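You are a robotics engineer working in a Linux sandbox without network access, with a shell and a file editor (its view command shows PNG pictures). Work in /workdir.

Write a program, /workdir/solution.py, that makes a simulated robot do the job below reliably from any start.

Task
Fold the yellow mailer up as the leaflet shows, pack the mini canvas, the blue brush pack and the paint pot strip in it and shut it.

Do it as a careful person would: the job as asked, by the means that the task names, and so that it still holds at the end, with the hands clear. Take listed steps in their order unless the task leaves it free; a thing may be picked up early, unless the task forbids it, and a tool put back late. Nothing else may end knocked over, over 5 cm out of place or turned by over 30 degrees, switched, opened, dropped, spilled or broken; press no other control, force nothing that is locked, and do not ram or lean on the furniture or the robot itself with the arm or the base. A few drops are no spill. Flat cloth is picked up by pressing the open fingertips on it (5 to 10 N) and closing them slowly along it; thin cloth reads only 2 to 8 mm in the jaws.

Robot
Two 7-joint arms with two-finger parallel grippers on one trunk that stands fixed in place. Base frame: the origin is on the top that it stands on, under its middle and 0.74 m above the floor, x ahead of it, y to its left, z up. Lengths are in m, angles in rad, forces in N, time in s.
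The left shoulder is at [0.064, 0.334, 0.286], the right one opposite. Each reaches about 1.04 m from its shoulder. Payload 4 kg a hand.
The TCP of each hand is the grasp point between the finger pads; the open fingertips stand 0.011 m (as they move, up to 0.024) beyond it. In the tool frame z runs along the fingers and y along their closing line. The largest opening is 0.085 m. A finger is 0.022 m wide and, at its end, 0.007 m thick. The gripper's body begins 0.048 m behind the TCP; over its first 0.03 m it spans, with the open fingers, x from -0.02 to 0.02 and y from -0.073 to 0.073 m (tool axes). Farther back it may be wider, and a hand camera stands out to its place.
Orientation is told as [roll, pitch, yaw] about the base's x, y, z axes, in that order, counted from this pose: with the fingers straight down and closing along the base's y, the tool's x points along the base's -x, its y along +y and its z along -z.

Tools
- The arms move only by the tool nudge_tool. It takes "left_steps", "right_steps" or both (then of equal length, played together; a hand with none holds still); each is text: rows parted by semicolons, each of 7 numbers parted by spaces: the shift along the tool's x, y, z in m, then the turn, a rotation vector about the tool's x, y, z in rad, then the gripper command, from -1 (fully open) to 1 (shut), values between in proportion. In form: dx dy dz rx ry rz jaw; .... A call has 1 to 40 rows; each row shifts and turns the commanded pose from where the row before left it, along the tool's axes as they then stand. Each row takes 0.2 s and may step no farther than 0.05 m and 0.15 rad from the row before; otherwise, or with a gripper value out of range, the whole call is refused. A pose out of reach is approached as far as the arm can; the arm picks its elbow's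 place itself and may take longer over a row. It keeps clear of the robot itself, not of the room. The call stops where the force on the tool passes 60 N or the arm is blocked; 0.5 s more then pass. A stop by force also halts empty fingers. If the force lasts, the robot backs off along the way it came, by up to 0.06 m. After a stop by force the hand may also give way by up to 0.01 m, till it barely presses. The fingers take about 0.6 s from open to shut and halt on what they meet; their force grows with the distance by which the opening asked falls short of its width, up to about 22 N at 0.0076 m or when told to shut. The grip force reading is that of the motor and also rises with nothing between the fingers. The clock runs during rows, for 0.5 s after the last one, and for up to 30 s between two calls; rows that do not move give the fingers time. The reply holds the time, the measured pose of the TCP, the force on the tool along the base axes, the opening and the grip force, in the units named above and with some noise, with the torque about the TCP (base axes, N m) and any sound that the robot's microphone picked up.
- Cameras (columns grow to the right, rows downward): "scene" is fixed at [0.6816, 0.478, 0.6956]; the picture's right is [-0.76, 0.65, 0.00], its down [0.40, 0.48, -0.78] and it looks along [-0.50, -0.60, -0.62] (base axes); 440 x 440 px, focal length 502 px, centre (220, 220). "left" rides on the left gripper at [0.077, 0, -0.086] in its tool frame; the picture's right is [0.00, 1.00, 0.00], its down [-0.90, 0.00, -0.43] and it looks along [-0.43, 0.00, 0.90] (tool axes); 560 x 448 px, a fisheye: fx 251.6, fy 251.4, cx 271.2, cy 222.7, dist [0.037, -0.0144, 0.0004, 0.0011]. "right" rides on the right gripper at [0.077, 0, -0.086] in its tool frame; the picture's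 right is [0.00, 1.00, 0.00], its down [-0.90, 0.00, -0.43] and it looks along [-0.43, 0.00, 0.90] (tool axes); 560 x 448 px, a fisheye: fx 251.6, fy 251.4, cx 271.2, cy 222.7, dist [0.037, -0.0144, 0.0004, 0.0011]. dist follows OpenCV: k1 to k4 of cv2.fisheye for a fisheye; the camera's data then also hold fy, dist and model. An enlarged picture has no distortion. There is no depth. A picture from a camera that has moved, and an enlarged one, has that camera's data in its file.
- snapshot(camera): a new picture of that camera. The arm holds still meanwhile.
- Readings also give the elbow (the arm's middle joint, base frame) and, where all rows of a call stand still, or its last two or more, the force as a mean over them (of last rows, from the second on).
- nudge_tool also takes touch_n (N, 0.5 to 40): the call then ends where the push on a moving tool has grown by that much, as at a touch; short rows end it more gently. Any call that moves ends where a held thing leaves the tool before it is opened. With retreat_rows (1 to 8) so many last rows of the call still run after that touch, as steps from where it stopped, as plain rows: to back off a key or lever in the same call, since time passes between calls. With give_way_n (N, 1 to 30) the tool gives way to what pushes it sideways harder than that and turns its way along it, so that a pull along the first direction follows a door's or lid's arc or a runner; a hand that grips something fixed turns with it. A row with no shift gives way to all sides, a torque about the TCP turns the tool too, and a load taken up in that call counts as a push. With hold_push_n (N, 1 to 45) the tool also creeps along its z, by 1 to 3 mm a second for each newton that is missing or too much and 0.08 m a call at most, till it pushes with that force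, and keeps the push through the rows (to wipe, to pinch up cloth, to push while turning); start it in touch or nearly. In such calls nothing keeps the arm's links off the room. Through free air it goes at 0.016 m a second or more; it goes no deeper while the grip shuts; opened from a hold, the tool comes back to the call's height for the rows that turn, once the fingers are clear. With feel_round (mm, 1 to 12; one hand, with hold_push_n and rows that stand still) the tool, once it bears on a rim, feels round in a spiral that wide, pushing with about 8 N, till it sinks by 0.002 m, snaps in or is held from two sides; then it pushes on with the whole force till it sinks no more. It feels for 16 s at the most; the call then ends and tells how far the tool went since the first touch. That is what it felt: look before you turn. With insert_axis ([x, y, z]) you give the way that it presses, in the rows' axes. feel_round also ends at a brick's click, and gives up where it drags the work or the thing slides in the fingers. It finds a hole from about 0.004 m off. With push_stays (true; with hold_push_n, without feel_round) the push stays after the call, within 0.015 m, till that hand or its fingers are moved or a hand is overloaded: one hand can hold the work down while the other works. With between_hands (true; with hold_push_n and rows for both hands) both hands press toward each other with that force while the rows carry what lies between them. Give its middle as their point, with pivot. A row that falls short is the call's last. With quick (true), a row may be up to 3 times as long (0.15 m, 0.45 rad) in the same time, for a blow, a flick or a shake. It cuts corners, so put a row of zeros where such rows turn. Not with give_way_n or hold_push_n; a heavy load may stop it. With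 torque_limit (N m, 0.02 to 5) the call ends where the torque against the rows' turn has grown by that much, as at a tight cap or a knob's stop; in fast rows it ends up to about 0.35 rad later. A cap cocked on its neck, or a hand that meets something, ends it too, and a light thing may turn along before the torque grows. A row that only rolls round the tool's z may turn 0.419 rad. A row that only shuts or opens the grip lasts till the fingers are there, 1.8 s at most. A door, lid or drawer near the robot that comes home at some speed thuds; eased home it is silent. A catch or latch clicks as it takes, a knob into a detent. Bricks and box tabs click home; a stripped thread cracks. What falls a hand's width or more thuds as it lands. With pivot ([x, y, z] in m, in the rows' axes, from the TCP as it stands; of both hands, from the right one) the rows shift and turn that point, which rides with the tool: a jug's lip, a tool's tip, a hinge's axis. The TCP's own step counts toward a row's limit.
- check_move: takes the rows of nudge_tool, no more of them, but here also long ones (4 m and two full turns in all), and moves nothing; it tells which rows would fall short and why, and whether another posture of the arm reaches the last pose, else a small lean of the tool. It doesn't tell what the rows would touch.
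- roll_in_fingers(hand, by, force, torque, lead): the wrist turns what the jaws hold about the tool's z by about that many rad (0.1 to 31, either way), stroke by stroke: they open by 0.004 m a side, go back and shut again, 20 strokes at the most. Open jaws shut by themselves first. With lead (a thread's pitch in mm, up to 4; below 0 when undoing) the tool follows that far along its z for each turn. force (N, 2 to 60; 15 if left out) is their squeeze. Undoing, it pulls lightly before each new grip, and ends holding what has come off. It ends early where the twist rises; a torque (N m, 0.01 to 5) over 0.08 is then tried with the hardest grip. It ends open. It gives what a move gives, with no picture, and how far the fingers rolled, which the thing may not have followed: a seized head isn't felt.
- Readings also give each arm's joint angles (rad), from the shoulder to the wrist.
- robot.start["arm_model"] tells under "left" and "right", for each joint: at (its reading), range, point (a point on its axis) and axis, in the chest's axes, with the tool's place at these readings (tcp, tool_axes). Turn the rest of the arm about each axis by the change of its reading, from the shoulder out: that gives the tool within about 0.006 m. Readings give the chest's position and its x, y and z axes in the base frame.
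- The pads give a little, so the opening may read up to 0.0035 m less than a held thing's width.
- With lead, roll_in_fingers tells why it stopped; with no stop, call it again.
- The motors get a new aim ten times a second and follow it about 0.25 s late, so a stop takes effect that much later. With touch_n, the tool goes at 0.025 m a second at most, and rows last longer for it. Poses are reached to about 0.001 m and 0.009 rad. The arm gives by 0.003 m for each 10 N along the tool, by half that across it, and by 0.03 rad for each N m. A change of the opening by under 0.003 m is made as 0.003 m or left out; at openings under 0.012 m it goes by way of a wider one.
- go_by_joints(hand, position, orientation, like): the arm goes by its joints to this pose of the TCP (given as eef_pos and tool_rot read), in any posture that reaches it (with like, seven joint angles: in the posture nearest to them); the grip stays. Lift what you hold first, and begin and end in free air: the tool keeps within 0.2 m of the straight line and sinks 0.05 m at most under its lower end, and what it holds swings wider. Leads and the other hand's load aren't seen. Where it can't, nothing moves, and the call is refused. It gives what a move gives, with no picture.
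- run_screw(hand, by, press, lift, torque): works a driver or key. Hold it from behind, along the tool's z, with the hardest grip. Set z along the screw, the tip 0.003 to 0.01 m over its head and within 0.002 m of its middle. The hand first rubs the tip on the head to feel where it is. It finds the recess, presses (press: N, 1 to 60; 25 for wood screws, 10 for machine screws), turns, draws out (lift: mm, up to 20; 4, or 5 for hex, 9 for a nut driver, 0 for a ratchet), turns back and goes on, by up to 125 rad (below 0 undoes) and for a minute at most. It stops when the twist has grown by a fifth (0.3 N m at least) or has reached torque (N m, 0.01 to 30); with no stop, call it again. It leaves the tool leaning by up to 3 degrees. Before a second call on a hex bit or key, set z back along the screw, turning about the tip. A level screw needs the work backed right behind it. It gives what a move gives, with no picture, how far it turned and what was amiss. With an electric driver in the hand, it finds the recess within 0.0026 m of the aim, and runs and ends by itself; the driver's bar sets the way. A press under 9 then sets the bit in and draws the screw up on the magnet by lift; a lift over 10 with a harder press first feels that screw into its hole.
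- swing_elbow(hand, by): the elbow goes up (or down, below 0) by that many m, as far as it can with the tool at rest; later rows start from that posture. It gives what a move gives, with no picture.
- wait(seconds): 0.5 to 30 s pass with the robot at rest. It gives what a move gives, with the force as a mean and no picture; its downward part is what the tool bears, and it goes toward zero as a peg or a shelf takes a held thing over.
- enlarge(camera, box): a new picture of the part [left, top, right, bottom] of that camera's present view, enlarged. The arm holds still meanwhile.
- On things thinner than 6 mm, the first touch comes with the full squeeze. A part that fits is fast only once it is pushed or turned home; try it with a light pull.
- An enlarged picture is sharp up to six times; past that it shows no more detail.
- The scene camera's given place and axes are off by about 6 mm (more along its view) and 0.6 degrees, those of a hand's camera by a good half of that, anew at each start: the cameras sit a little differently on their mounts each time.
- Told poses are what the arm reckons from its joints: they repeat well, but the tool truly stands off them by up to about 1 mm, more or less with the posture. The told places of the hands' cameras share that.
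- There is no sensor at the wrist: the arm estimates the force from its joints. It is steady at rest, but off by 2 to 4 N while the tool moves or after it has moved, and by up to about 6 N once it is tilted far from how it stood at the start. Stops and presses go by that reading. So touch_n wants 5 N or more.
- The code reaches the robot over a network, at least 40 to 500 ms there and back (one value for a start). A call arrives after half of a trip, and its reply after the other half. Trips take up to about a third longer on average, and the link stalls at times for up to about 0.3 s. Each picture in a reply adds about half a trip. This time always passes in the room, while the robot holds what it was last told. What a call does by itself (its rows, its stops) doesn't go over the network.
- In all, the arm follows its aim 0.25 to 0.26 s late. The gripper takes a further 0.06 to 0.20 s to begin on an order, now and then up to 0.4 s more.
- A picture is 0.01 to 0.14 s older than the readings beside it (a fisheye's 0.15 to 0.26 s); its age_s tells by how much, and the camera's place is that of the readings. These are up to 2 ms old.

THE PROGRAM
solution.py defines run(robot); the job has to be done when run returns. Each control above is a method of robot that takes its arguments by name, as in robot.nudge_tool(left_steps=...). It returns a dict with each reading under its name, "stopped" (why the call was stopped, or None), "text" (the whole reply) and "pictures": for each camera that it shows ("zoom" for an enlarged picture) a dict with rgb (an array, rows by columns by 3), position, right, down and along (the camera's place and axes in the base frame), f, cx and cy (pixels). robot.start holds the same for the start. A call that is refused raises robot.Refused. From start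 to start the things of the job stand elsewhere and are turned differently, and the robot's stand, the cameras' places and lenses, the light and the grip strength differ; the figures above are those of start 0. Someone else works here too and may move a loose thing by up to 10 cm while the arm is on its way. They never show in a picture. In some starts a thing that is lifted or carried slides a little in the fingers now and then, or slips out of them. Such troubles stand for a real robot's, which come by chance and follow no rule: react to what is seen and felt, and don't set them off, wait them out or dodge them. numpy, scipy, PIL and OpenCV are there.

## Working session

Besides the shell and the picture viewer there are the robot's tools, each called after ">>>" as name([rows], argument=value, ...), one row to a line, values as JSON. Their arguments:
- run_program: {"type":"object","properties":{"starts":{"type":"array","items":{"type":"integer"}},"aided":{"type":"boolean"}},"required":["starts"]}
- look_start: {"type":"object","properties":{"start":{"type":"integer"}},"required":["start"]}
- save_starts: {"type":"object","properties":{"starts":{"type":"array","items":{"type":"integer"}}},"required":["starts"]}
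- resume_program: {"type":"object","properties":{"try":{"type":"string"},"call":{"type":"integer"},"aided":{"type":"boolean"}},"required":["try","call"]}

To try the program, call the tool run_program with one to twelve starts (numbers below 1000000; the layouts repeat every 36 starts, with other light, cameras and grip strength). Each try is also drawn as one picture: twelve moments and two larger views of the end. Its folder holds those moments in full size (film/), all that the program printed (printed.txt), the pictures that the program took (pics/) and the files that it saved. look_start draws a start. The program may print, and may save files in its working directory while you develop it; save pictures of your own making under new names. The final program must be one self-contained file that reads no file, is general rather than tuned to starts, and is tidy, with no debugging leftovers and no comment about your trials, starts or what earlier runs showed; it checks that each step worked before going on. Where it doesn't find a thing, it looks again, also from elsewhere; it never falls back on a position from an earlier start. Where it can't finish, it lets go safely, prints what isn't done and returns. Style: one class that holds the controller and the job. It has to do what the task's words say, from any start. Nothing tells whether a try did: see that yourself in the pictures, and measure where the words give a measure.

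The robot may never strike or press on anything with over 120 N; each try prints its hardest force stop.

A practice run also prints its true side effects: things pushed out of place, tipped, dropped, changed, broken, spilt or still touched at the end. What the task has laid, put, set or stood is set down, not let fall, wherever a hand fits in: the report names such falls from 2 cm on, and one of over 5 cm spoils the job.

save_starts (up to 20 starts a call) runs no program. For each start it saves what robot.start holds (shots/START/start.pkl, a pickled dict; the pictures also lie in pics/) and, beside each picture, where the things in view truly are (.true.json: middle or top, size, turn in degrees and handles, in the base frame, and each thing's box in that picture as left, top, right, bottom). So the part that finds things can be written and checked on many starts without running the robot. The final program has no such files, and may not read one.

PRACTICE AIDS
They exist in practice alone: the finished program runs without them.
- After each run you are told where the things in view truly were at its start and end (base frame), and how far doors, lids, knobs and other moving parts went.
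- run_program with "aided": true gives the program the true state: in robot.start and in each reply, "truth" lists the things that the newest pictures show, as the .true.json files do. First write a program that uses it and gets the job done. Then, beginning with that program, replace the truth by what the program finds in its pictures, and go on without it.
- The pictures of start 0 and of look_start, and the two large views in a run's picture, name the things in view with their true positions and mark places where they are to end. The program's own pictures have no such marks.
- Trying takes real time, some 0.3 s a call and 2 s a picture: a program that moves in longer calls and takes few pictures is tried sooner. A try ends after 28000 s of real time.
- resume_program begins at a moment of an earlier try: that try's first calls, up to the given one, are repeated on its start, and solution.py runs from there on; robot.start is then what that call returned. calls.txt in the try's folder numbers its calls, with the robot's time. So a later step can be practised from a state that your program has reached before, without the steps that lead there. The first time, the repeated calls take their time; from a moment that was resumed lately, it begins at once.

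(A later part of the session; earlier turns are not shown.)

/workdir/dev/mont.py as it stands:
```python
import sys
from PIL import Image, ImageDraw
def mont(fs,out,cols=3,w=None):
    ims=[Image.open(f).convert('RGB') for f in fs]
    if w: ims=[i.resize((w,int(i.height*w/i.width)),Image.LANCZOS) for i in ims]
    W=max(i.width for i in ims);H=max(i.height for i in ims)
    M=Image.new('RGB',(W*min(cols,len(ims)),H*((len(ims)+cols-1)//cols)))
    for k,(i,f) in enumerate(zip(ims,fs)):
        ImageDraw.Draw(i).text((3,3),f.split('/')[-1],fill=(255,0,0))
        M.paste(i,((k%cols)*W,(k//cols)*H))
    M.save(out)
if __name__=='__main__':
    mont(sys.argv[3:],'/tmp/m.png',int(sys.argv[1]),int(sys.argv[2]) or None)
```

```bash
cd /workdir; ls; ls dev; cat solution.py; wc -l dev/*.py; cat dev/job.py
```

```text
dev
pics
runs
shots
solution.py
start0
__pycache__
harness.py
job.py
kin.py
layouts.py
lib0.py
lib1.py
log.sh
mont.py
pre.py
vis.py
import sys; sys.path.insert(0,'/workdir/dev')
from harness import *
def run(robot):
    s=Dev(robot)
    s.travel('right',(np.array([0.42,-0.5,0.3]),tool_axes(-EZ,EX),0),0.3)
    s.locate()
    s.fold_tray()
    s.raise_back_wall()
    s.call('snapshot',camera='scene')
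   47 dev/harness.py
  267 dev/job.py
   35 dev/kin.py
   22 dev/layouts.py
   60 dev/lib0.py
   55 dev/lib1.py
   13 dev/mont.py
    3 dev/pre.py
   22 dev/vis.py
  524 total
import numpy as np
from scipy.spatial.transform import Rotation

DEG = np.pi / 180
EX, EY, EZ = np.eye(3)
OPEN = 0.085
WRIST = 0.31
FINGER = 0.011
SHOULDER = {'left': np.array([0.064, 0.334, 0.286]), 'right': np.array([0.064, -0.334, 0.286])}
HAND = {1: 'left', -1: 'right'}
HALF = 0.0015


def turn(vector):
    return Rotation.from_rotvec(vector).as_matrix()


def wrap(angle):
    return (angle + np.pi) % (2 * np.pi) - np.pi


def unit(vector):
    return np.asarray(vector, float) / np.linalg.norm(vector)


def tilted(a, b, degrees):
    """The direction a, swung by so many degrees toward b."""
    return np.asarray(a) * np.cos(degrees * DEG) + np.asarray(b) * np.sin(degrees * DEG)


def tool_axes(along, camera):
    z = unit(along)
    x = unit(camera - z * (z @ camera))
    return np.column_stack([x, np.cross(z, x), z])


def tip_reach(width):
    """How far the fingertips stand beyond the TCP at this opening."""
    return np.sqrt(0.0575 ** 2 - (width / 2 - 0.0057) ** 2) - 0.033


class Failed(Exception):
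    pass


class Packer:
    def __init__(self, robot):
        self.robot = robot
        self.state = robot.start
        self.aim = {hand: self.pose(hand) for hand in SHOULDER}
        self.centre = np.zeros(3)
        self.axes = np.eye(3)

    # ---- arms ----

    def call(self, name, **arguments):
        reply = getattr(self.robot, name)(**arguments)
        if 'left_eef_pos' in reply:
            self.state = reply
        return reply

    def pose(self, hand):
        axes = Rotation.from_euler('xyz', self.state[hand + '_tool_rot']).as_matrix() @ np.diag([-1., 1, -1])
        return np.array(self.state[hand + '_eef_pos']), axes, min(self.state[hand + '_gripper_width'], OPEN)

    def resync(self, hand):
        self.aim[hand] = self.pose(hand)[:2] + self.aim[hand][2:]

    def rows(self, start, way, step):
        (p, axes, width), rows = start, []
        for q, to, opening in way:
            spin = Rotation.from_matrix(axes.T @ to).as_rotvec()
            n = max(1, int(np.ceil(max(np.linalg.norm(q - p) / step, np.linalg.norm(spin) / 0.14))))
            for _ in range(n):
                rows.append([*(axes.T @ (q - p) / n), *(spin / n), 1 - 2 * opening / OPEN])
                axes = axes @ turn(spin / n)
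            p = q
        return ['%.6f %.6f %.6f %.6f %.6f %.6f %.3f' % tuple(row) for row in rows]

    def move(self, hand, way, step=0.045, **options):
        """Takes the hand through these poses; tells whether it got through."""
        rows = self.rows(self.aim[hand], way, step)
        self.aim[hand] = way[-1]
        for first in range(0, len(rows), 40):
            reply = self.call('nudge_tool', **{hand + '_steps': ';'.join(rows[first:first + 40])}, **options)
            if reply['stopped'] or 'out of reach' in reply['text']:
                self.resync(hand)
                return False
        return True

    def shift(self, hand, by, width=None, **options):
        p, axes, opening = self.aim[hand]
        return self.move(hand, [(p + by, axes, opening if width is None else width)], **options)

    def grip(self, hand, width):
        self.shift(hand, np.zeros(3), width)

    def polar(self, hand, pose):
        p, axes, _ = pose
        wrist = p - WRIST * axes[:, 2] - SHOULDER[hand]
        bearing = np.arctan2(wrist[1], wrist[0])
        lean = np.cross(-EZ, axes[:, 2])
        lean *= np.arccos(np.clip(-axes[2, 2], -1, 1)) / (np.linalg.norm(lean) + 1e-12)
        x = turn(-lean) @ axes[:, 0]
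        return np.array([np.hypot(*wrist[:2]), bearing, p[2], wrap(np.arctan2(x[1], x[0]) - bearing), *lean[:2]])

    def swing(self, hand, start, end):
        """A way that takes the wrist round its shoulder and never turns it through its stop."""
        a, b = self.polar(hand, start), self.polar(hand, end)
        n = int(np.max(np.abs(b - a) / [0.04, 0.08, 0.04, 0.12, 0.12, 0.12])) + 1
        way = []
        for radius, bearing, height, yaw, *lean in np.linspace(a, b, n + 1)[1:]:
            axes = turn([*lean, 0]) @ tool_axes(-EZ, tilted(EX, EY, (yaw + bearing) / DEG))
            p = SHOULDER[hand] + radius * tilted(EX, EY, bearing / DEG) + WRIST * axes[:, 2]
            way.append((np.array([p[0], p[1], height]), axes, end[2]))
        return way

    def rise(self, hand, height):
        if self.aim[hand][0][2] < height - 0.002:
            self.shift(hand, EZ * (height - self.aim[hand][0][2]))
        self.resync(hand)

    def travel(self, hand, pose, over):
        """Up to the height `over`, across and down to the pose."""
        self.rise(hand, over)
        above = (np.array([*pose[0][:2], max(over, pose[0][2])]),) + pose[1:]
        if not self.move(hand, self.swing(hand, self.aim[hand], above) + [pose]):
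            raise Failed('the %s hand could not get to its place' % hand)

    def press(self, hand, force):
        row = '0 0 0 0 0 0 %.3f' % (1 - 2 * self.aim[hand][2] / OPEN)
        self.call('nudge_tool', **{hand + '_steps': ';'.join([row] * 8)}, hold_push_n=force, push_stays=True)

    def at(self, tips, along, camera, width=0.0):
        """The pose with the middle of the fingertips at this point; all in the mailer's frame."""
        axes = self.axes @ tool_axes(along, np.asarray(camera, float))
        return self.centre + self.axes @ tips - tip_reach(width) * axes[:, 2], axes, width

    # ---- folding ----

    def hold_floor(self, hand, x, y, camera, width=OPEN):
        self.travel(hand, self.at([x, y, 0.008], -EZ, camera, width), 0.20)
        self.press(hand, 20)

    def flap_pose(self, hinge, out, length, angle, lean, sway=0, overlap=None, preload=None):
        """The shut fingers against a flap that has risen by this angle from the table."""
        if overlap is None:
            overlap = np.interp(angle, [25, 70], [0.003, 0.012])
        if preload is None:
            preload = np.interp(angle, [20, 60], [0.003, 0])
        flap, along, face = tilted(out, EZ, angle), tilted(-EZ, -out, lean), tilted(-out, EZ, lean)
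        edge = hinge + flap * length + HALF * tilted(-EZ, out, angle)
        tips = edge + overlap * (along if angle + lean < 90 else -flap) + (preload - FINGER) * face
        along = tilted(along, EY, sway)
        return self.at(tips + EZ * 0.007 * np.sin(sway * DEG), along, -face)

    def lift_edge(self, hand, hinge, out, length, sway=0):
        """Sets a fingertip against the edge of a flat flap and raises it by friction."""
        self.travel(hand, self.flap_pose(hinge, out, length, 0, 0, sway, -0.008, -0.008), 0.20)
        self.move(hand, [self.flap_pose(hinge, out, length, 0, 0, sway, preload=-0.008),
                         self.flap_pose(hinge, out, length, 0, 0, sway)], step=0.004)
        self.move(hand, [self.flap_pose(hinge, out, length, a, 0, sway) for a in (10, 20, 30, 40)], step=0.007)

    def fold_front_wall(self):
        self.hold_floor('left', 0.0, 0.042, EY)
        self.locate()
        hinge, length = np.array([-0.022, -0.064, HALF]), 0.0745
        self.lift_edge('right', hinge, -EY, length)
        arc = [self.flap_pose(hinge, -EY, length, a, np.interp(a, [50, 90, 140], [0, 12, 35]))
               for a in (*range(50, 141, 10), 146)]
        self.move('right', arc)
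        self.call('wait', seconds=8)
        self.move('right', arc[-2:1:-1])

    def fold_front_ear(self, side):
        hand, out = HAND[side], side * EX
        hinge = np.array([side * 0.0998, -0.064, 0.042])

        def finger_at(angle, gap=0.0):
            normal = tilted(-EY, out, angle)
            middle = hinge + 0.044 * tilted(out, EY, angle) + normal * (HALF + gap + FINGER * abs(normal[0]) + 0.004 * abs(normal[1]))
            return self.at(middle - EY * (OPEN / 2 + 0.004), -EZ, out, OPEN)

        self.travel(hand, finger_at(0, 0.02), 0.20)
        self.move(hand, [finger_at(a) for a in range(0, 121, 15)], step=0.015)
        self.move(hand, [self.at([side * 0.066, -0.069 + w / 2, 0.042], -EZ, out, w) for w in (0.06, 0.045, 0.03, 0.02, 0.012)])
        self.call('wait', seconds=1)
        self.move(hand, [self.at([side * 0.066, -0.069 + w / 2, 0.042], -EZ, out, w) for w in (0.04, OPEN)])

    def fold_back_ear(self, side):
        hand, out, sway = HAND[side], side * EX, 18
        hinge, length = np.array([side * 0.0998, 0.095, HALF]), 0.0591
        self.lift_edge(hand, hinge, out, length, sway)
        arc = [self.flap_pose(hinge, out, length, a, np.interp(a, [50, 110], [0, 30]), sway) for a in (*range(50, 151, 10), 160)]
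        self.move(hand, arc)
        self.call('wait', seconds=1)
        self.move(hand, arc[-2:1:-1])

    def bend_side(self, side):
        hand, out = HAND[side], side * EX
        self.lift_edge(hand, np.array([side * 0.182, 0, HALF]), out, 0.076)
        base = np.array([side * 0.1034, 0, HALF])
        arc = [self.flap_pose(base, out, 0.072, a, 45, overlap=0.012, preload=0) for a in (45, 55, 65, 75, 85, 91)]
        self.move(hand, [self.at([side * 0.228, 0, 0.045], tilted(-EZ, -out, 25), out),
                         self.at([side * 0.20, 0, 0.042], tilted(-EZ, -out, 40), out)] + arc, step=0.02)
        self.call('wait', seconds=2)
        self.move(hand, arc[-2::-1] + [self.at([side * 0.22, 0, 0.06], tilted(-EZ, -out, 30), out)])

    def raise_back_wall(self):
        hinge = np.array([0.0998, 0.064, HALF])

        def on_ear(angle, width=0.0):
            return self.at(hinge + turn(EX * angle * DEG) @ [0, 0.045, 0.038] + 0.012 * tilted(-EZ, EY, 0.4 * angle),
                           tilted(-EZ, EY, 0.4 * angle), -EY, width)

        self.travel('left', on_ear(0, 0.04), 0.20)
        self.move('left', [on_ear(0)] * 4)
        self.move('left', [on_ear(a) for a in (*range(5, 91, 5), 92)])

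    def roll_side(self, side):
        hand, out = HAND[side], side * EX

        def jaws(x, z, lean, width):
            return self.at(x * out + z * EZ + width / 2 * tilted(-out, EZ, lean), tilted(-EZ, -out, lean), -EY, width)

        self.travel(hand, jaws(0.235, 0.062, 45, 0.055), 0.24)
        self.move(hand, [jaws(0.15, 0.058, 45, 0.055), jaws(0.106, 0.056, 45, 0.055)], step=0.012)
        self.move(hand, [jaws(0.106, 0.052, 30, 0.055), jaws(0.106, 0.046, 15, 0.05), jaws(0.106, 0.036, 0, 0.045)], step=0.012)
        self.move(hand, [jaws(0.105, 0.034, 0, w) for w in (0.038, 0.031, 0.024, 0.017, 0.01)])
        self.grip(hand, 0)

    def withdraw(self, hand, over=0.20):
        """Takes the hand up and away to its own side."""
        self.rise(hand, over)
        side = 1 if hand == 'left' else -1
        _, axes, width = self.aim[hand]
        x = axes[:, 0] * [1, 1, 0]
        self.travel(hand, (np.array([0.38, self.centre[1] + side * 0.3, over]), tool_axes(-EZ, x), width), over)

    def carry(self, x, y, yaw):
        """Slides the mailer to this place by its raised front wall."""
        self.travel('right', self.at([0, -0.065, 0.035], -EZ, -EX, 0.04), 0.20)
        self.move('right', [self.at([0, -0.064, 0.035], -EZ, -EX)] * 4)
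        start, angle = self.centre, np.arctan2(self.axes[1, 0], self.axes[0, 0])
        way = []
        for share in np.linspace(0, 1, 6)[1:]:
            self.centre = start + share * (np.array([x, y, 0]) - start)
            self.axes = turn(EZ * (angle + share * wrap(yaw - angle)))
            way.append(self.at([0, -0.064, 0.035], -EZ, -EX))
        self.move('right', way, step=0.02)
        self.move('right', [self.at([0, -0.064, 0.035], -EZ, -EX, 0.04)] * 2)

    def fold_tray(self):
        self.fold_front_wall()
        self.withdraw('right')
        self.withdraw('left')
        self.locate()
        self.carry(0.34, -0.165, np.pi / 2)
        for side in (-1, 1):
            self.withdraw(HAND[side])
            self.hold_floor(HAND[-side], -side * 0.035, 0.038, -EY)
            for fold in (self.fold_front_ear, self.fold_back_ear, self.bend_side):
                self.locate()
                fold(side)
            self.withdraw(HAND[side])
        self.hold_floor('right', -0.025, -0.008, -EY, 0.055)
        self.locate()
```

```bash
cd /workdir; cat dev/harness.py; cat dev/log.sh; cat dev/vis.py; cat dev/kin.py; ls start0/pics
```

```text
import sys, pickle, os, re
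sys.path.insert(0,'/workdir/dev')
import numpy as np
from job import *
import job
np.set_printoptions(precision=4,suppress=True,linewidth=200)
class Dev(Packer):
    def __init__(s,robot):
        s.T={}; s.seen={}; s.f=open('log.txt','w'); s.n=0; s.hist=[]
        super().__init__(robot); s.take(robot.start)
    def log(s,*a): print(*a,file=s.f,flush=True)
    def take(s,r):
        if 'truth' in r:
            s.seen={t['name'].replace('yellow mailer ',''):t for t in r['truth']}; s.T.update(s.seen)
    def call(s,name,**k):
        r=super().call(name,**k); s.take(r); s.n+=1
        fr=sys._getframe(1); names=[]
        while fr and len(names)<6:
            if fr.f_code.co_name not in ('move','shift','call','run','<module>'): names.append(fr.f_code.co_name)
            if fr.f_code.co_name=='run': break
            fr=fr.f_back
        o='%d %.0f %s'%(s.n,s.state['t'],'<'.join(names[:2]))
        for h in ('left','right'):
            if h+'_steps' in k and name=='nudge_tool':
                p,R,w=s.pose(h); a=s.aim[h]
                tip=s.axes.T@(p+R[:,2]*tip_reach(w)-s.centre)
                o+=' %s tip%s e%s F%s w%.1f'%(h[0].upper(),np.round(tip*1000).astype(int),np.round(s.axes.T@(p-a[0])*1000).astype(int),np.round(s.axes.T@r[h+'_contact_force']).astype(int),w*1000)
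        if name!='nudge_tool': o+=' '+name
        if r.get('stopped'): o+=' STOP '+r['stopped'][:90]
        ex=[l[:140] for l in r['text'].split('\n') if not l.startswith(('t:','left_','right_','left joints','right joints','chest','stop')) and l.strip()]
        if ex and name not in('snapshot','enlarge'): o+=' '+str(ex)
        A={''.join(w[0] for w in n.split()):round(t['now']) for n,t in s.seen.items() if 'now' in t}
        old=getattr(s,'A',{}); ch={n:v for n,v in A.items() if abs(v-old.get(n,0))>=2}; s.A={**old,**ch}
        m=s.seen.get('yellow mailer'); mm=m and (round(m['centre'][0]*1000),round(m['centre'][1]*1000),round(m['yaw']),m['tilt'])
        if ch: o+=' '+' '.join('%s=%d'%kv for kv in ch.items())
        if mm and mm!=getattr(s,'mm',None): o+=' box%s'%(mm,); s.mm=mm
        s.log(re.sub(' +',' ',o).replace('[ ','['))
        return r
    def locate(s):
        s.call('snapshot',camera='scene')
        m=s.T['yellow mailer']; s.centre=np.array(m['centre'][:2]+[0.]); s.axes=turn(EZ*m['yaw']*DEG)
    def drag0(s,x,y,yaw):
        for k in range(4):
            s.locate(); d=np.array([x,y,0])-s.centre; a=wrap(yaw*DEG-np.arctan2(s.axes[1,0],s.axes[0,0]))
            if np.linalg.norm(d)<0.004 and abs(a)<1.5*DEG: break
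            s.travel('left',s.at([0,0,0.008],-EZ,EY,OPEN),0.2 if k==0 else 0.04); s.press('left',10)
            p,R,w=s.aim['left']; s.move('left',[(p+d,turn(EZ*a)@R,w)],step=0.01); s.rise('left',0.04)
#!/bin/bash
d=$(ls -d /workdir/runs/* | tail -1); echo $d; cat $d/log.txt | cut -c1-${1:-220}
import numpy as np, cv2, json
from PIL import Image
def load(f):
    d=json.load(open(f[:-4]+'.json')); d={k:(np.array(v) if isinstance(v,list) else v) for k,v in d.items()}
    d['rgb']=np.array(Image.open(f).convert('RGB')); return d
def project(pic,P):
    d=np.asarray(P,float)-pic['position']
    x,y,z=d@pic['right'],d@pic['down'],d@pic['along']
    if pic.get('model')=='fisheye':
        r=np.hypot(x,y)+1e-12; th=np.arctan2(r,z); k=pic['dist']; t2=th*th
        s=th*(1+t2*(k[0]+t2*(k[1]+t2*(k[2]+t2*k[3]))))/r
        u,v=pic['cx']+pic['f']*s*x,pic['cy']+pic['fy']*s*y
        bad=th>1.15
    else:
        u,v=pic['cx']+pic['f']*x/np.maximum(z,1e-6),pic['cy']+pic['f']*y/np.maximum(z,1e-6); bad=z<=0.001
    return np.stack([np.where(bad,-1e4,u),np.where(bad,-1e4,v)],-1)
def ortho(pic,c,yaw,xr,yr,res,z=0.003):
    xs=np.arange(xr[0],xr[1],res); ys=np.arange(yr[1],yr[0],-res)
    X,Y=np.meshgrid(xs,ys); cs,sn=np.cos(yaw),np.sin(yaw)
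    P=np.stack([c[0]+cs*X-sn*Y,c[1]+sn*X+cs*Y,np.full_like(X,z)],-1)
    uv=project(pic,P).astype(np.float32)
    return cv2.remap(pic['rgb'],uv[...,0]-0.5,uv[...,1]-0.5,cv2.INTER_CUBIC)
import numpy as np
def rot(axis,a):
    x,y,z=axis; c,s=np.cos(a),np.sin(a); t=1-c
    return np.array([[c+x*x*t,x*y*t-z*s,x*z*t+y*s],[x*y*t+z*s,c+y*y*t,y*z*t-x*s],[x*z*t-y*s,y*z*t+x*s,c+z*z*t]])
def logr(R):
    v=0.5*np.array([R[2,1]-R[1,2],R[0,2]-R[2,0],R[1,0]-R[0,1]]); s=np.linalg.norm(v); c=(np.trace(R)-1)/2
    if s<1e-6 and c<0:
        a=(R+np.eye(3))/2; k=np.argmax(np.diag(a)); return np.pi*a[k]/np.sqrt(a[k,k])
    return v*(np.arctan2(s,c)/s if s>1e-9 else 1)
class Arm:
    def __init__(s,m,chest):
        s.at=np.array(m['at']); s.lim=np.array(m['range']); s.pt=np.array(m['point'])+chest
        s.ax=np.array(m['axis']); s.ax/=np.linalg.norm(s.ax,axis=1)[:,None]
        s.tcp=np.array(m['tcp'])+chest; u,_,v=np.linalg.svd(np.array(m['tool_axes']).T); s.R=u@v
    def fk(s,q):
        R=np.eye(3); t=np.zeros(3); P=[];A=[]
        for i in range(7):
            P.append(R@s.pt[i]+t); A.append(R@s.ax[i])
            Q=rot(s.ax[i],q[i]-s.at[i]); t=t+R@(s.pt[i]-Q@s.pt[i]); R=R@Q
        return R@s.tcp+t,R@s.R,np.array(P),np.array(A)
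    def ik(s,p,R,q,it=40,center=0.0):
        q=np.array(q,float); mid=s.lim.mean(1); half=(s.lim[:,1]-s.lim[:,0])/2
        for k in range(it):
            pp,RR,P,A=s.fk(q)
            e=np.r_[p-pp,0.3*logr(R@RR.T)]
            J=np.vstack([np.cross(A,pp-P).T,0.3*A.T])
            Ji=J.T@np.linalg.inv(J@J.T+1e-5*np.eye(6))
            dq=Ji@e
            if center and k<it-8:
                g=-((q-mid)/half)**7/half
                dq+=center*(g-Ji@(J@g))
            elif np.linalg.norm(e)<2e-5: break
            q=np.clip(q+dq*min(1,0.4/(np.abs(dq).max()+1e-9)),s.lim[:,0],s.lim[:,1])
        return q,np.linalg.norm(e)
    def margin(s,q): return np.minimum(q-s.lim[:,0],s.lim[:,1]-q).min()
000_left.json
000_left.png
000_right.json
000_right.png
000_scene.json
000_scene.png
```

```bash
cd /workdir; ls runs; ls runs/021_start19 runs/021_start19/film; bash dev/log.sh 200 | grep -v -e 'snapshot$' -e 'rise<.*w[0-9.]*$' -e 'travel<.*w[0-9.]*$'; cat shots/19/pics/*scene.true.json | head -c 5000
```

```text
003_start8
004_start5
005_start5
006_start7
007_start7
008_start5
009_start5
010_start5
011_start25
012_start25
013_start1
013_start25
014_start25
015_start25
015_start8
016_start25
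016_start34
017_start34
018_start34
019_start19
020_start19
021_start19
runs/021_start19:
calls.txt
film
film.png
log.txt
pics
printed.txt
solution.py

runs/021_start19/film:
00_0s.png
01_12s.png
02_23s.png
03_45s.png
04_69s.png
05_81s.png
06_97s.png
07_115s.png
08_130s.png
09_159s.png
10_186s.png
11_197s.png
/workdir/runs/021_start19
1 1 rise<travel R tip[454 -599 290] e[-1 0 1] F[1 0 0] w85.0 box(353, -167, 97, 0)
2 7 travel R tip[421 -501 276] e[1 0 1] F[2 0 0] w0.0
5 12 press<hold_floor L tip[-1 42 2] e[-1 0 -6] F[7 3 20] w85.0 box(353, -168, 97, 0)
8 18 lift_edge<fold_front_wall R tip[-21 -150 -2] e[1 -3 1] F[-1 -7 1] w0.0
9 20 lift_edge<fold_front_wall R tip[-21 -134 44] e[1 -3 1] F[-1 -6 0] w0.0 fw=38
10 23 fold_front_wall<fold_tray R tip[-21 -24 37] e[1 -2 5] F[0 -6 11] w0.0 fw=140 lfe=-9 rfe=-9
11 32 fold_front_wall<fold_tray wait fw=142 lfe=-14 rfe=-14
12 34 fold_front_wall<fold_tray R tip[-21 -100 58] e[1 0 1] F[0 -2 1] w0.0 fw=84 lfe=-1 rfe=-1
20 53 carry<fold_tray R tip[0 -63 34] e[0 0 0] F[0 -1 -1] w2.8 fw=90 box(353, -169, 97, 0)
21 54 carry<fold_tray R tip[0 -64 35] e[0 0 0] F[0 -2 1] w2.8 box(340, -166, 90, 0)
22 55 carry<fold_tray R tip[-1 -64 35] e[0 0 0] F[1 -2 0] w40.0 fw=84
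26 71 press<hold_floor L tip[34 36 2] e[-1 -2 -6] F[6 4 20] w85.0
29 76 fold_front_ear<fold_tray R tip[-89 -66 42] e[0 -1 0] F[-1 -2 2] w85.0 fw=135 box(339, -167, 89, 0)
30 78 fold_front_ear<fold_tray R tip[-66 -64 42] e[0 -1 0] F[0 0 1] w11.2 fw=110
31 80 fold_front_ear<fold_tray wait
32 81 fold_front_ear<fold_tray R tip[-66 -29 43] e[0 -2 1] F[-1 -5 4] w84.9 fw=139 lfe=-8 rfe=-8 box(327, -172, 83, 0)
34 83 rise<travel R tip[-55 -47 188] e[0 0 0] F[0 -1 -1] w85.0 fw=84 rfe=0 lfe=0
35 86 travel<lift_edge R tip[-177 96 10] e[1 1 0] F[2 -2 1] w0.0 box(327, -173, 83, 0)
36 88 lift_edge<fold_back_ear R tip[-169 95 1] e[-2 0 2] F[-13 -1 8] w0.0 box(327, -172, 82, 0)
37 90 lift_edge<fold_back_ear R tip[-158 96 35] e[-2 0 1] F[-11 -1 6] w0.0 lbe=35 box(327, -171, 82, 0)
38 93 fold_back_ear<fold_tray R tip[-65 95 16] e[1 0 0] F[1 -2 2] w0.0 lbe=165
39 95 fold_back_ear<fold_tray wait
40 97 fold_back_ear<fold_tray R tip[-129 93 45] e[1 -1 0] F[2 -1 0] w0.0 lbe=90
42 99 rise<travel R tip[-133 92 177] e[0 0 0] F[2 -1 0] w0.0 box(328, -171, 82, 0)
44 103 lift_edge<bend_side R tip[-269 -1 0] e[-3 -1 3] F[-7 0 7] w0.0
45 106 lift_edge<bend_side R tip[-255 -1 45] e[-4 -1 1] F[-10 -1 4] w0.0 liw=22 lwt=15
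46 109 bend_side<fold_tray R tip[-111 1 53] e[1 1 -1] F[-1 0 -1] w0.0 liw=74 lwt=2 box(328, -168, 83, 0)
47 112 bend_side<fold_tray wait liw=65
48 114 bend_side<fold_tray R tip[-220 -1 60] e[0 -1 0] F[2 0 0] w0.0 liw=47 lwt=0
49 115 rise<withdraw R tip[-220 1 179] e[0 1 0] F[1 0 0] w0.0 liw=49
55 130 press<hold_floor R tip[-35 38 2] e[0 0 -6] F[0 1 20] w85.0
58 138 fold_front_ear<fold_tray L tip[88 -66 44] e[-1 0 2] F[2 0 3] w85.0 fw=135 box(328, -167, 83, 0)
59 140 fold_front_ear<fold_tray L tip[66 -63 44] e[0 0 2] F[-1 -1 0] w12.1 fw=112
60 141 fold_front_ear<fold_tray wait
61 142 fold_front_ear<fold_tray L tip[67 -29 45] e[1 -3 3] F[1 -3 2] w84.3 fw=140 rfe=-9 lfe=-9 box(320, -162, 88, 0)
63 144 rise<travel L tip[58 -40 190] e[0 0 1] F[-1 0 -1] w85.0 fw=84 lfe=0 rfe=0
65 149 lift_edge<fold_back_ear L tip[171 94 1] e[4 -1 2] F[11 -1 8] w0.0
66 151 lift_edge<fold_back_ear L tip[160 95 35] e[4 0 0] F[10 1 6] w0.0 rbe=35 box(319, -162, 88, 0)
67 154 fold_back_ear<fold_tray L tip[65 95 15] e[-1 0 0] F[5 2 1] w0.0 rbe=166
68 156 fold_back_ear<fold_tray wait
69 159 fold_back_ear<fold_tray L tip[129 95 45] e[-1 0 0] F[0 0 0] w0.0 rbe=92
73 165 lift_edge<bend_side L tip[269 1 0] e[3 0 3] F[8 1 10] w0.0
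74 167 lift_edge<bend_side L tip[256 1 43] e[5 0 0] F[9 -1 6] w0.0 riw=20 rwt=15
75 171 bend_side<fold_tray L tip[111 1 54] e[-1 1 0] F[5 2 -2] w0.0 riw=43 row=2 rwt=101 box(319, -170, 88, 0)
76 174 bend_side<fold_tray wait
77 176 bend_side<fold_tray L tip[220 0 60] e[0 0 0] F[0 1 0] w0.0 riw=23 rwt=55 row=0
80 181 rise<travel R tip[-39 33 68] e[0 0 -121] F[1 -2 -1] w84.9 STOP stopped in row 3 (right hand): the held thing left the tool; the commanded pose is now the box(319, -169, 88, 0)
82 186 press<hold_floor R tip[-25 -8 2] e[0 0 -6] F[1 2 21] w58.9
85 192 raise_back_wall L tip[100 109 27] e[0 0 -1] F[-1 1 0] w2.8 rbe=90
86 197 raise_back_wall L tip[102 37 47] e[3 5 11] F[14 14 26] w3.7 rbe=86 bw=46 box(344, -176, 82, 0)
{"time_s": 0.0, "things": [{"name": "yellow mailer", "centre": [0.353, -0.167, 0.002], "size": [0.206, 0.128, 0.003], "yaw": 97.0, "tilt": 0, "foot_top_z": [0.0, 0.003], "box": [230, 213, 294, 263]}, {"name": "mini canvas", "centre": [0.088, 0.072, 0.008], "size": [0.08, 0.054, 0.016], "yaw": -94.0, "tilt": 0, "foot_top_z": [0.0, 0.016], "box": [226, 167, 251, 184]}, {"name": "yellow mailer inside", "top": [0.349, -0.168, 0.003], "size": [0.162, 0.101], "yaw": 97.0}, {"name": "blue brush pack", "centre": [0.246, -0.636, 0.008], "size": [0.14, 0.034, 0.016], "yaw": -137.0, "tilt": 0, "foot_top_z": [0.0, 0.016], "box": [106, 302, 161, 319]}, {"name": "paint pot strip", "centre": [0.355, 0.215, 0.009], "size": [0.143, 0.027, 0.018], "yaw": 149.0, "tilt": 0, "foot_top_z": [0.0, 0.018], "box": [308, 170, 333, 193]}, {"name": "yellow mailer right outer wall", "centre": [0.336, -0.027, 0.002], "moves": "turns", "axis": [0.99, 0.12, 0.0], "pivot": [0.341, -0.065, 0.002], "now": -0.0, "shut_open": [90.0, 0.0], "box": [260, 202, 304, 225]}, {"name": "yellow mailer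 right front ear", "centre": [0.437, -0.027, 0.002], "handles": [[0.431, -0.005, 0.002]], "moves": "turns", "axis": [0.99, 0.12, 0.0], "pivot": [0.443, -0.056, 0.002], "now": -0.0, "shut_open": [90.0, 0.0], "box": [295, 216, 318, 232]}, {"name": "yellow mailer right wall top", "centre": [0.331, 0.013, 0.002], "moves": "turns", "axis": [0.99, 0.12, 0.0], "pivot": [0.332, 0.01, 0.002], "now": 0.0, "shut_open": [90.0, 0.0], "box": [270, 201, 303, 212]}, {"name": "yellow mailer right inner wall", "centre": [0.327, 0.053, 0.002], "handles": [[0.323, 0.082, 0.002]], "moves": "turns", "axis": [0.99, 0.12, 0.0], "pivot": [0.331, 0.016, 0.002], "now": 0.0, "shut_open": [90.0, 0.0], "box": [271, 191, 310, 212]}, {"name": "yellow mailer front wall", "centre": [0.454, -0.155, 0.002], "moves": "turns", "axis": [0.12, -0.99, 0.0], "pivot": [0.417, -0.16, 0.002], "now": 0.0, "shut_open": [90.0, 0.0], "box": [268, 225, 316, 271]}, {"name": "yellow mailer right back ear", "centre": [0.238, -0.051, 0.002], "handles": [[0.239, -0.028, 0.002]], "moves": "turns", "axis": [0.99, 0.12, 0.0], "pivot": [0.24, -0.08, 0.002], "now": 0.0, "shut_open": [90.0, 0.0], "box": [241, 200, 265, 213]}, {"name": "yellow mailer back wall", "centre": [0.252, -0.179, 0.002], "moves": "turns", "axis": [-0.12, 0.99, 0.0], "pivot": [0.29, -0.175, 0.002], "now": -0.0, "shut_open": [90.0, 0.0], "box": [220, 207, 259, 248]}, {"name": "yellow mailer right lid wing", "centre": [0.138, -0.072, 0.002], "handles": [[0.123, -0.044, 0.002]], "moves": "turns", "axis": [0.99, 0.12, 0.0], "pivot": [0.144, -0.1, 0.002], "now": 0.0, "shut_open": [90.0, 0.0], "box": [216, 191, 239, 208]}, {"name": "yellow mailer left front ear", "centre": [0.468, -0.283, 0.002], "handles": [[0.467, -0.307, 0.002]], "moves": "turns", "axis": [-0.99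, -0.12, 0.0], "pivot": [0.466, -0.254, 0.002], "now": -0.0, "shut_open": [90.0, 0.0], "box": [261, 263, 290, 282]}, {"name": "yellow mailer left outer wall", "centre": [0.37, -0.307, 0.002], "moves": "turns", "axis": [-0.99, -0.12, 0.0], "pivot": [0.365, -0.27, 0.002], "now": -0.0, "shut_open": [90.0, 0.0], "box": [217, 249, 267, 279]}, {"name": "yellow mailer lid", "centre": [0.153, -0.191, 0.002], "moves": "turns", "axis": [-0.12, 0.99, 0.0], "pivot": [0.215, -0.184, 0.002], "now": -0.0, "shut_open": [90.0, 0.0], "box": [178, 201, 238, 227]}]}
```

View /workdir/start0/pics/000_scene.png

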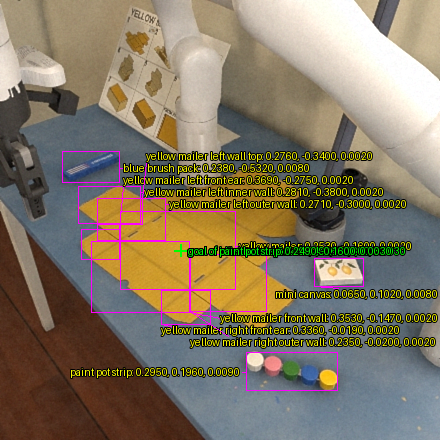

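View /workdir/runs/021_start19/film.png

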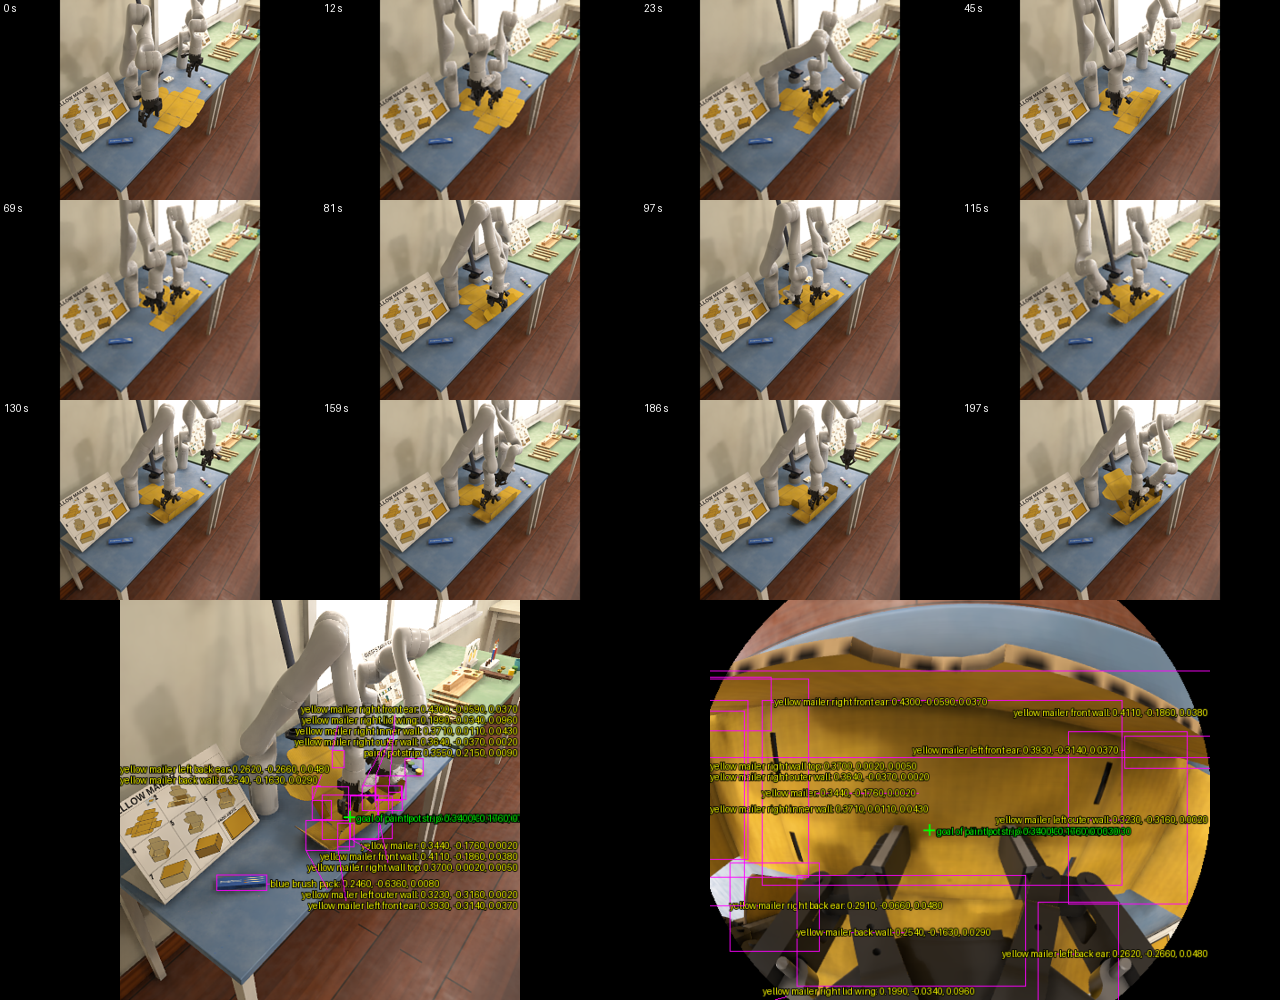

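```bash
cd /workdir; ls pics | head -30; ls runs/003_start8 runs/003_start8/pics runs/004_start5/pics runs/005_start5/pics; cat runs/021_start19/calls.txt | head -30 | cut -c1-150
```

```text
runs/003_start8:
calls.txt
film
film.png
pics
printed.txt
solution.py

runs/003_start8/pics:
000_left.json
000_left.png
000_right.json
000_right.png
000_scene.json
000_scene.png
001_zoom.json
001_zoom.png
002_zoom.json
002_zoom.png
003_zoom.json
003_zoom.png
004_zoom.json
004_zoom.png
005_zoom.json
005_zoom.png

runs/004_start5/pics:
000_left.json
000_left.png
000_right.json
000_right.png
000_scene.json
000_scene.png
002_left.json
002_left.png
003_zoom.json
003_zoom.png
004_zoom.json
004_zoom.png
005_zoom.json
005_zoom.png
006_zoom.json
006_zoom.png
007_zoom.json
007_zoom.png
008_zoom.json
008_zoom.png
009_zoom.json
009_zoom.png
010_zoom.json
010_zoom.png
011_zoom.json
011_zoom.png
015_left.json
015_left.png
016_zoom.json
016_zoom.png

runs/005_start5/pics:
000_left.json
000_left.png
000_right.json
000_right.png
000_scene.json
000_scene.png
002_left.json
002_left.png
003_zoom.json
003_zoom.png
004_zoom.json
004_zoom.png
005_zoom.json
005_zoom.png
006_zoom.json
006_zoom.png
007_zoom.json
007_zoom.png
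008_zoom.json
008_zoom.png
009_zoom.json
009_zoom.png
010_zoom.json
010_zoom.png
011_zoom.json
011_zoom.png
017_left.json
017_left.png
018_zoom.json
018_zoom.png
020_left.json
020_left.png
021_zoom.json
021_zoom.png
024_left.json
024_left.png
025_zoom.json
025_zoom.png
027_left.json
027_left.png
028_zoom.json
028_zoom.png
031_left.json
031_left.png
032_zoom.json
032_zoom.png
1 1.0 s nudge_tool
2 6.9 s nudge_tool
3 7.1 s snapshot
4 9.9 s nudge_tool
5 12.2 s nudge_tool
6 12.4 s snapshot
7 16.0 s nudge_tool
8 17.9 s nudge_tool
9 20.2 s nudge_tool
10 23.2 s nudge_tool
11 31.9 s wait
12 34.3 s nudge_tool
13 35.6 s nudge_tool
14 38.5 s nudge_tool
15 41.0 s nudge_tool
16 41.9 s nudge_tool
17 45.0 s nudge_tool
18 45.3 s snapshot
19 51.1 s nudge_tool
20 52.6 s nudge_tool
21 54.3 s nudge_tool
22 55.4 s nudge_tool
23 57.1 s nudge_tool
24 60.1 s nudge_tool
25 68.6 s nudge_tool
26 70.9 s nudge_tool
27 71.1 s snapshot
28 73.8 s nudge_tool
29 76.5 s nudge_tool
30 78.2 s nudge_tool
```

```bash
cd /workdir; python dev/mont.py 3 440 runs/003_start8/pics/00[1-5]_zoom.png; ls /tmp/*.png
```

```text
/tmp/m.png
/tmp/m0.png
/tmp/m1.png
```

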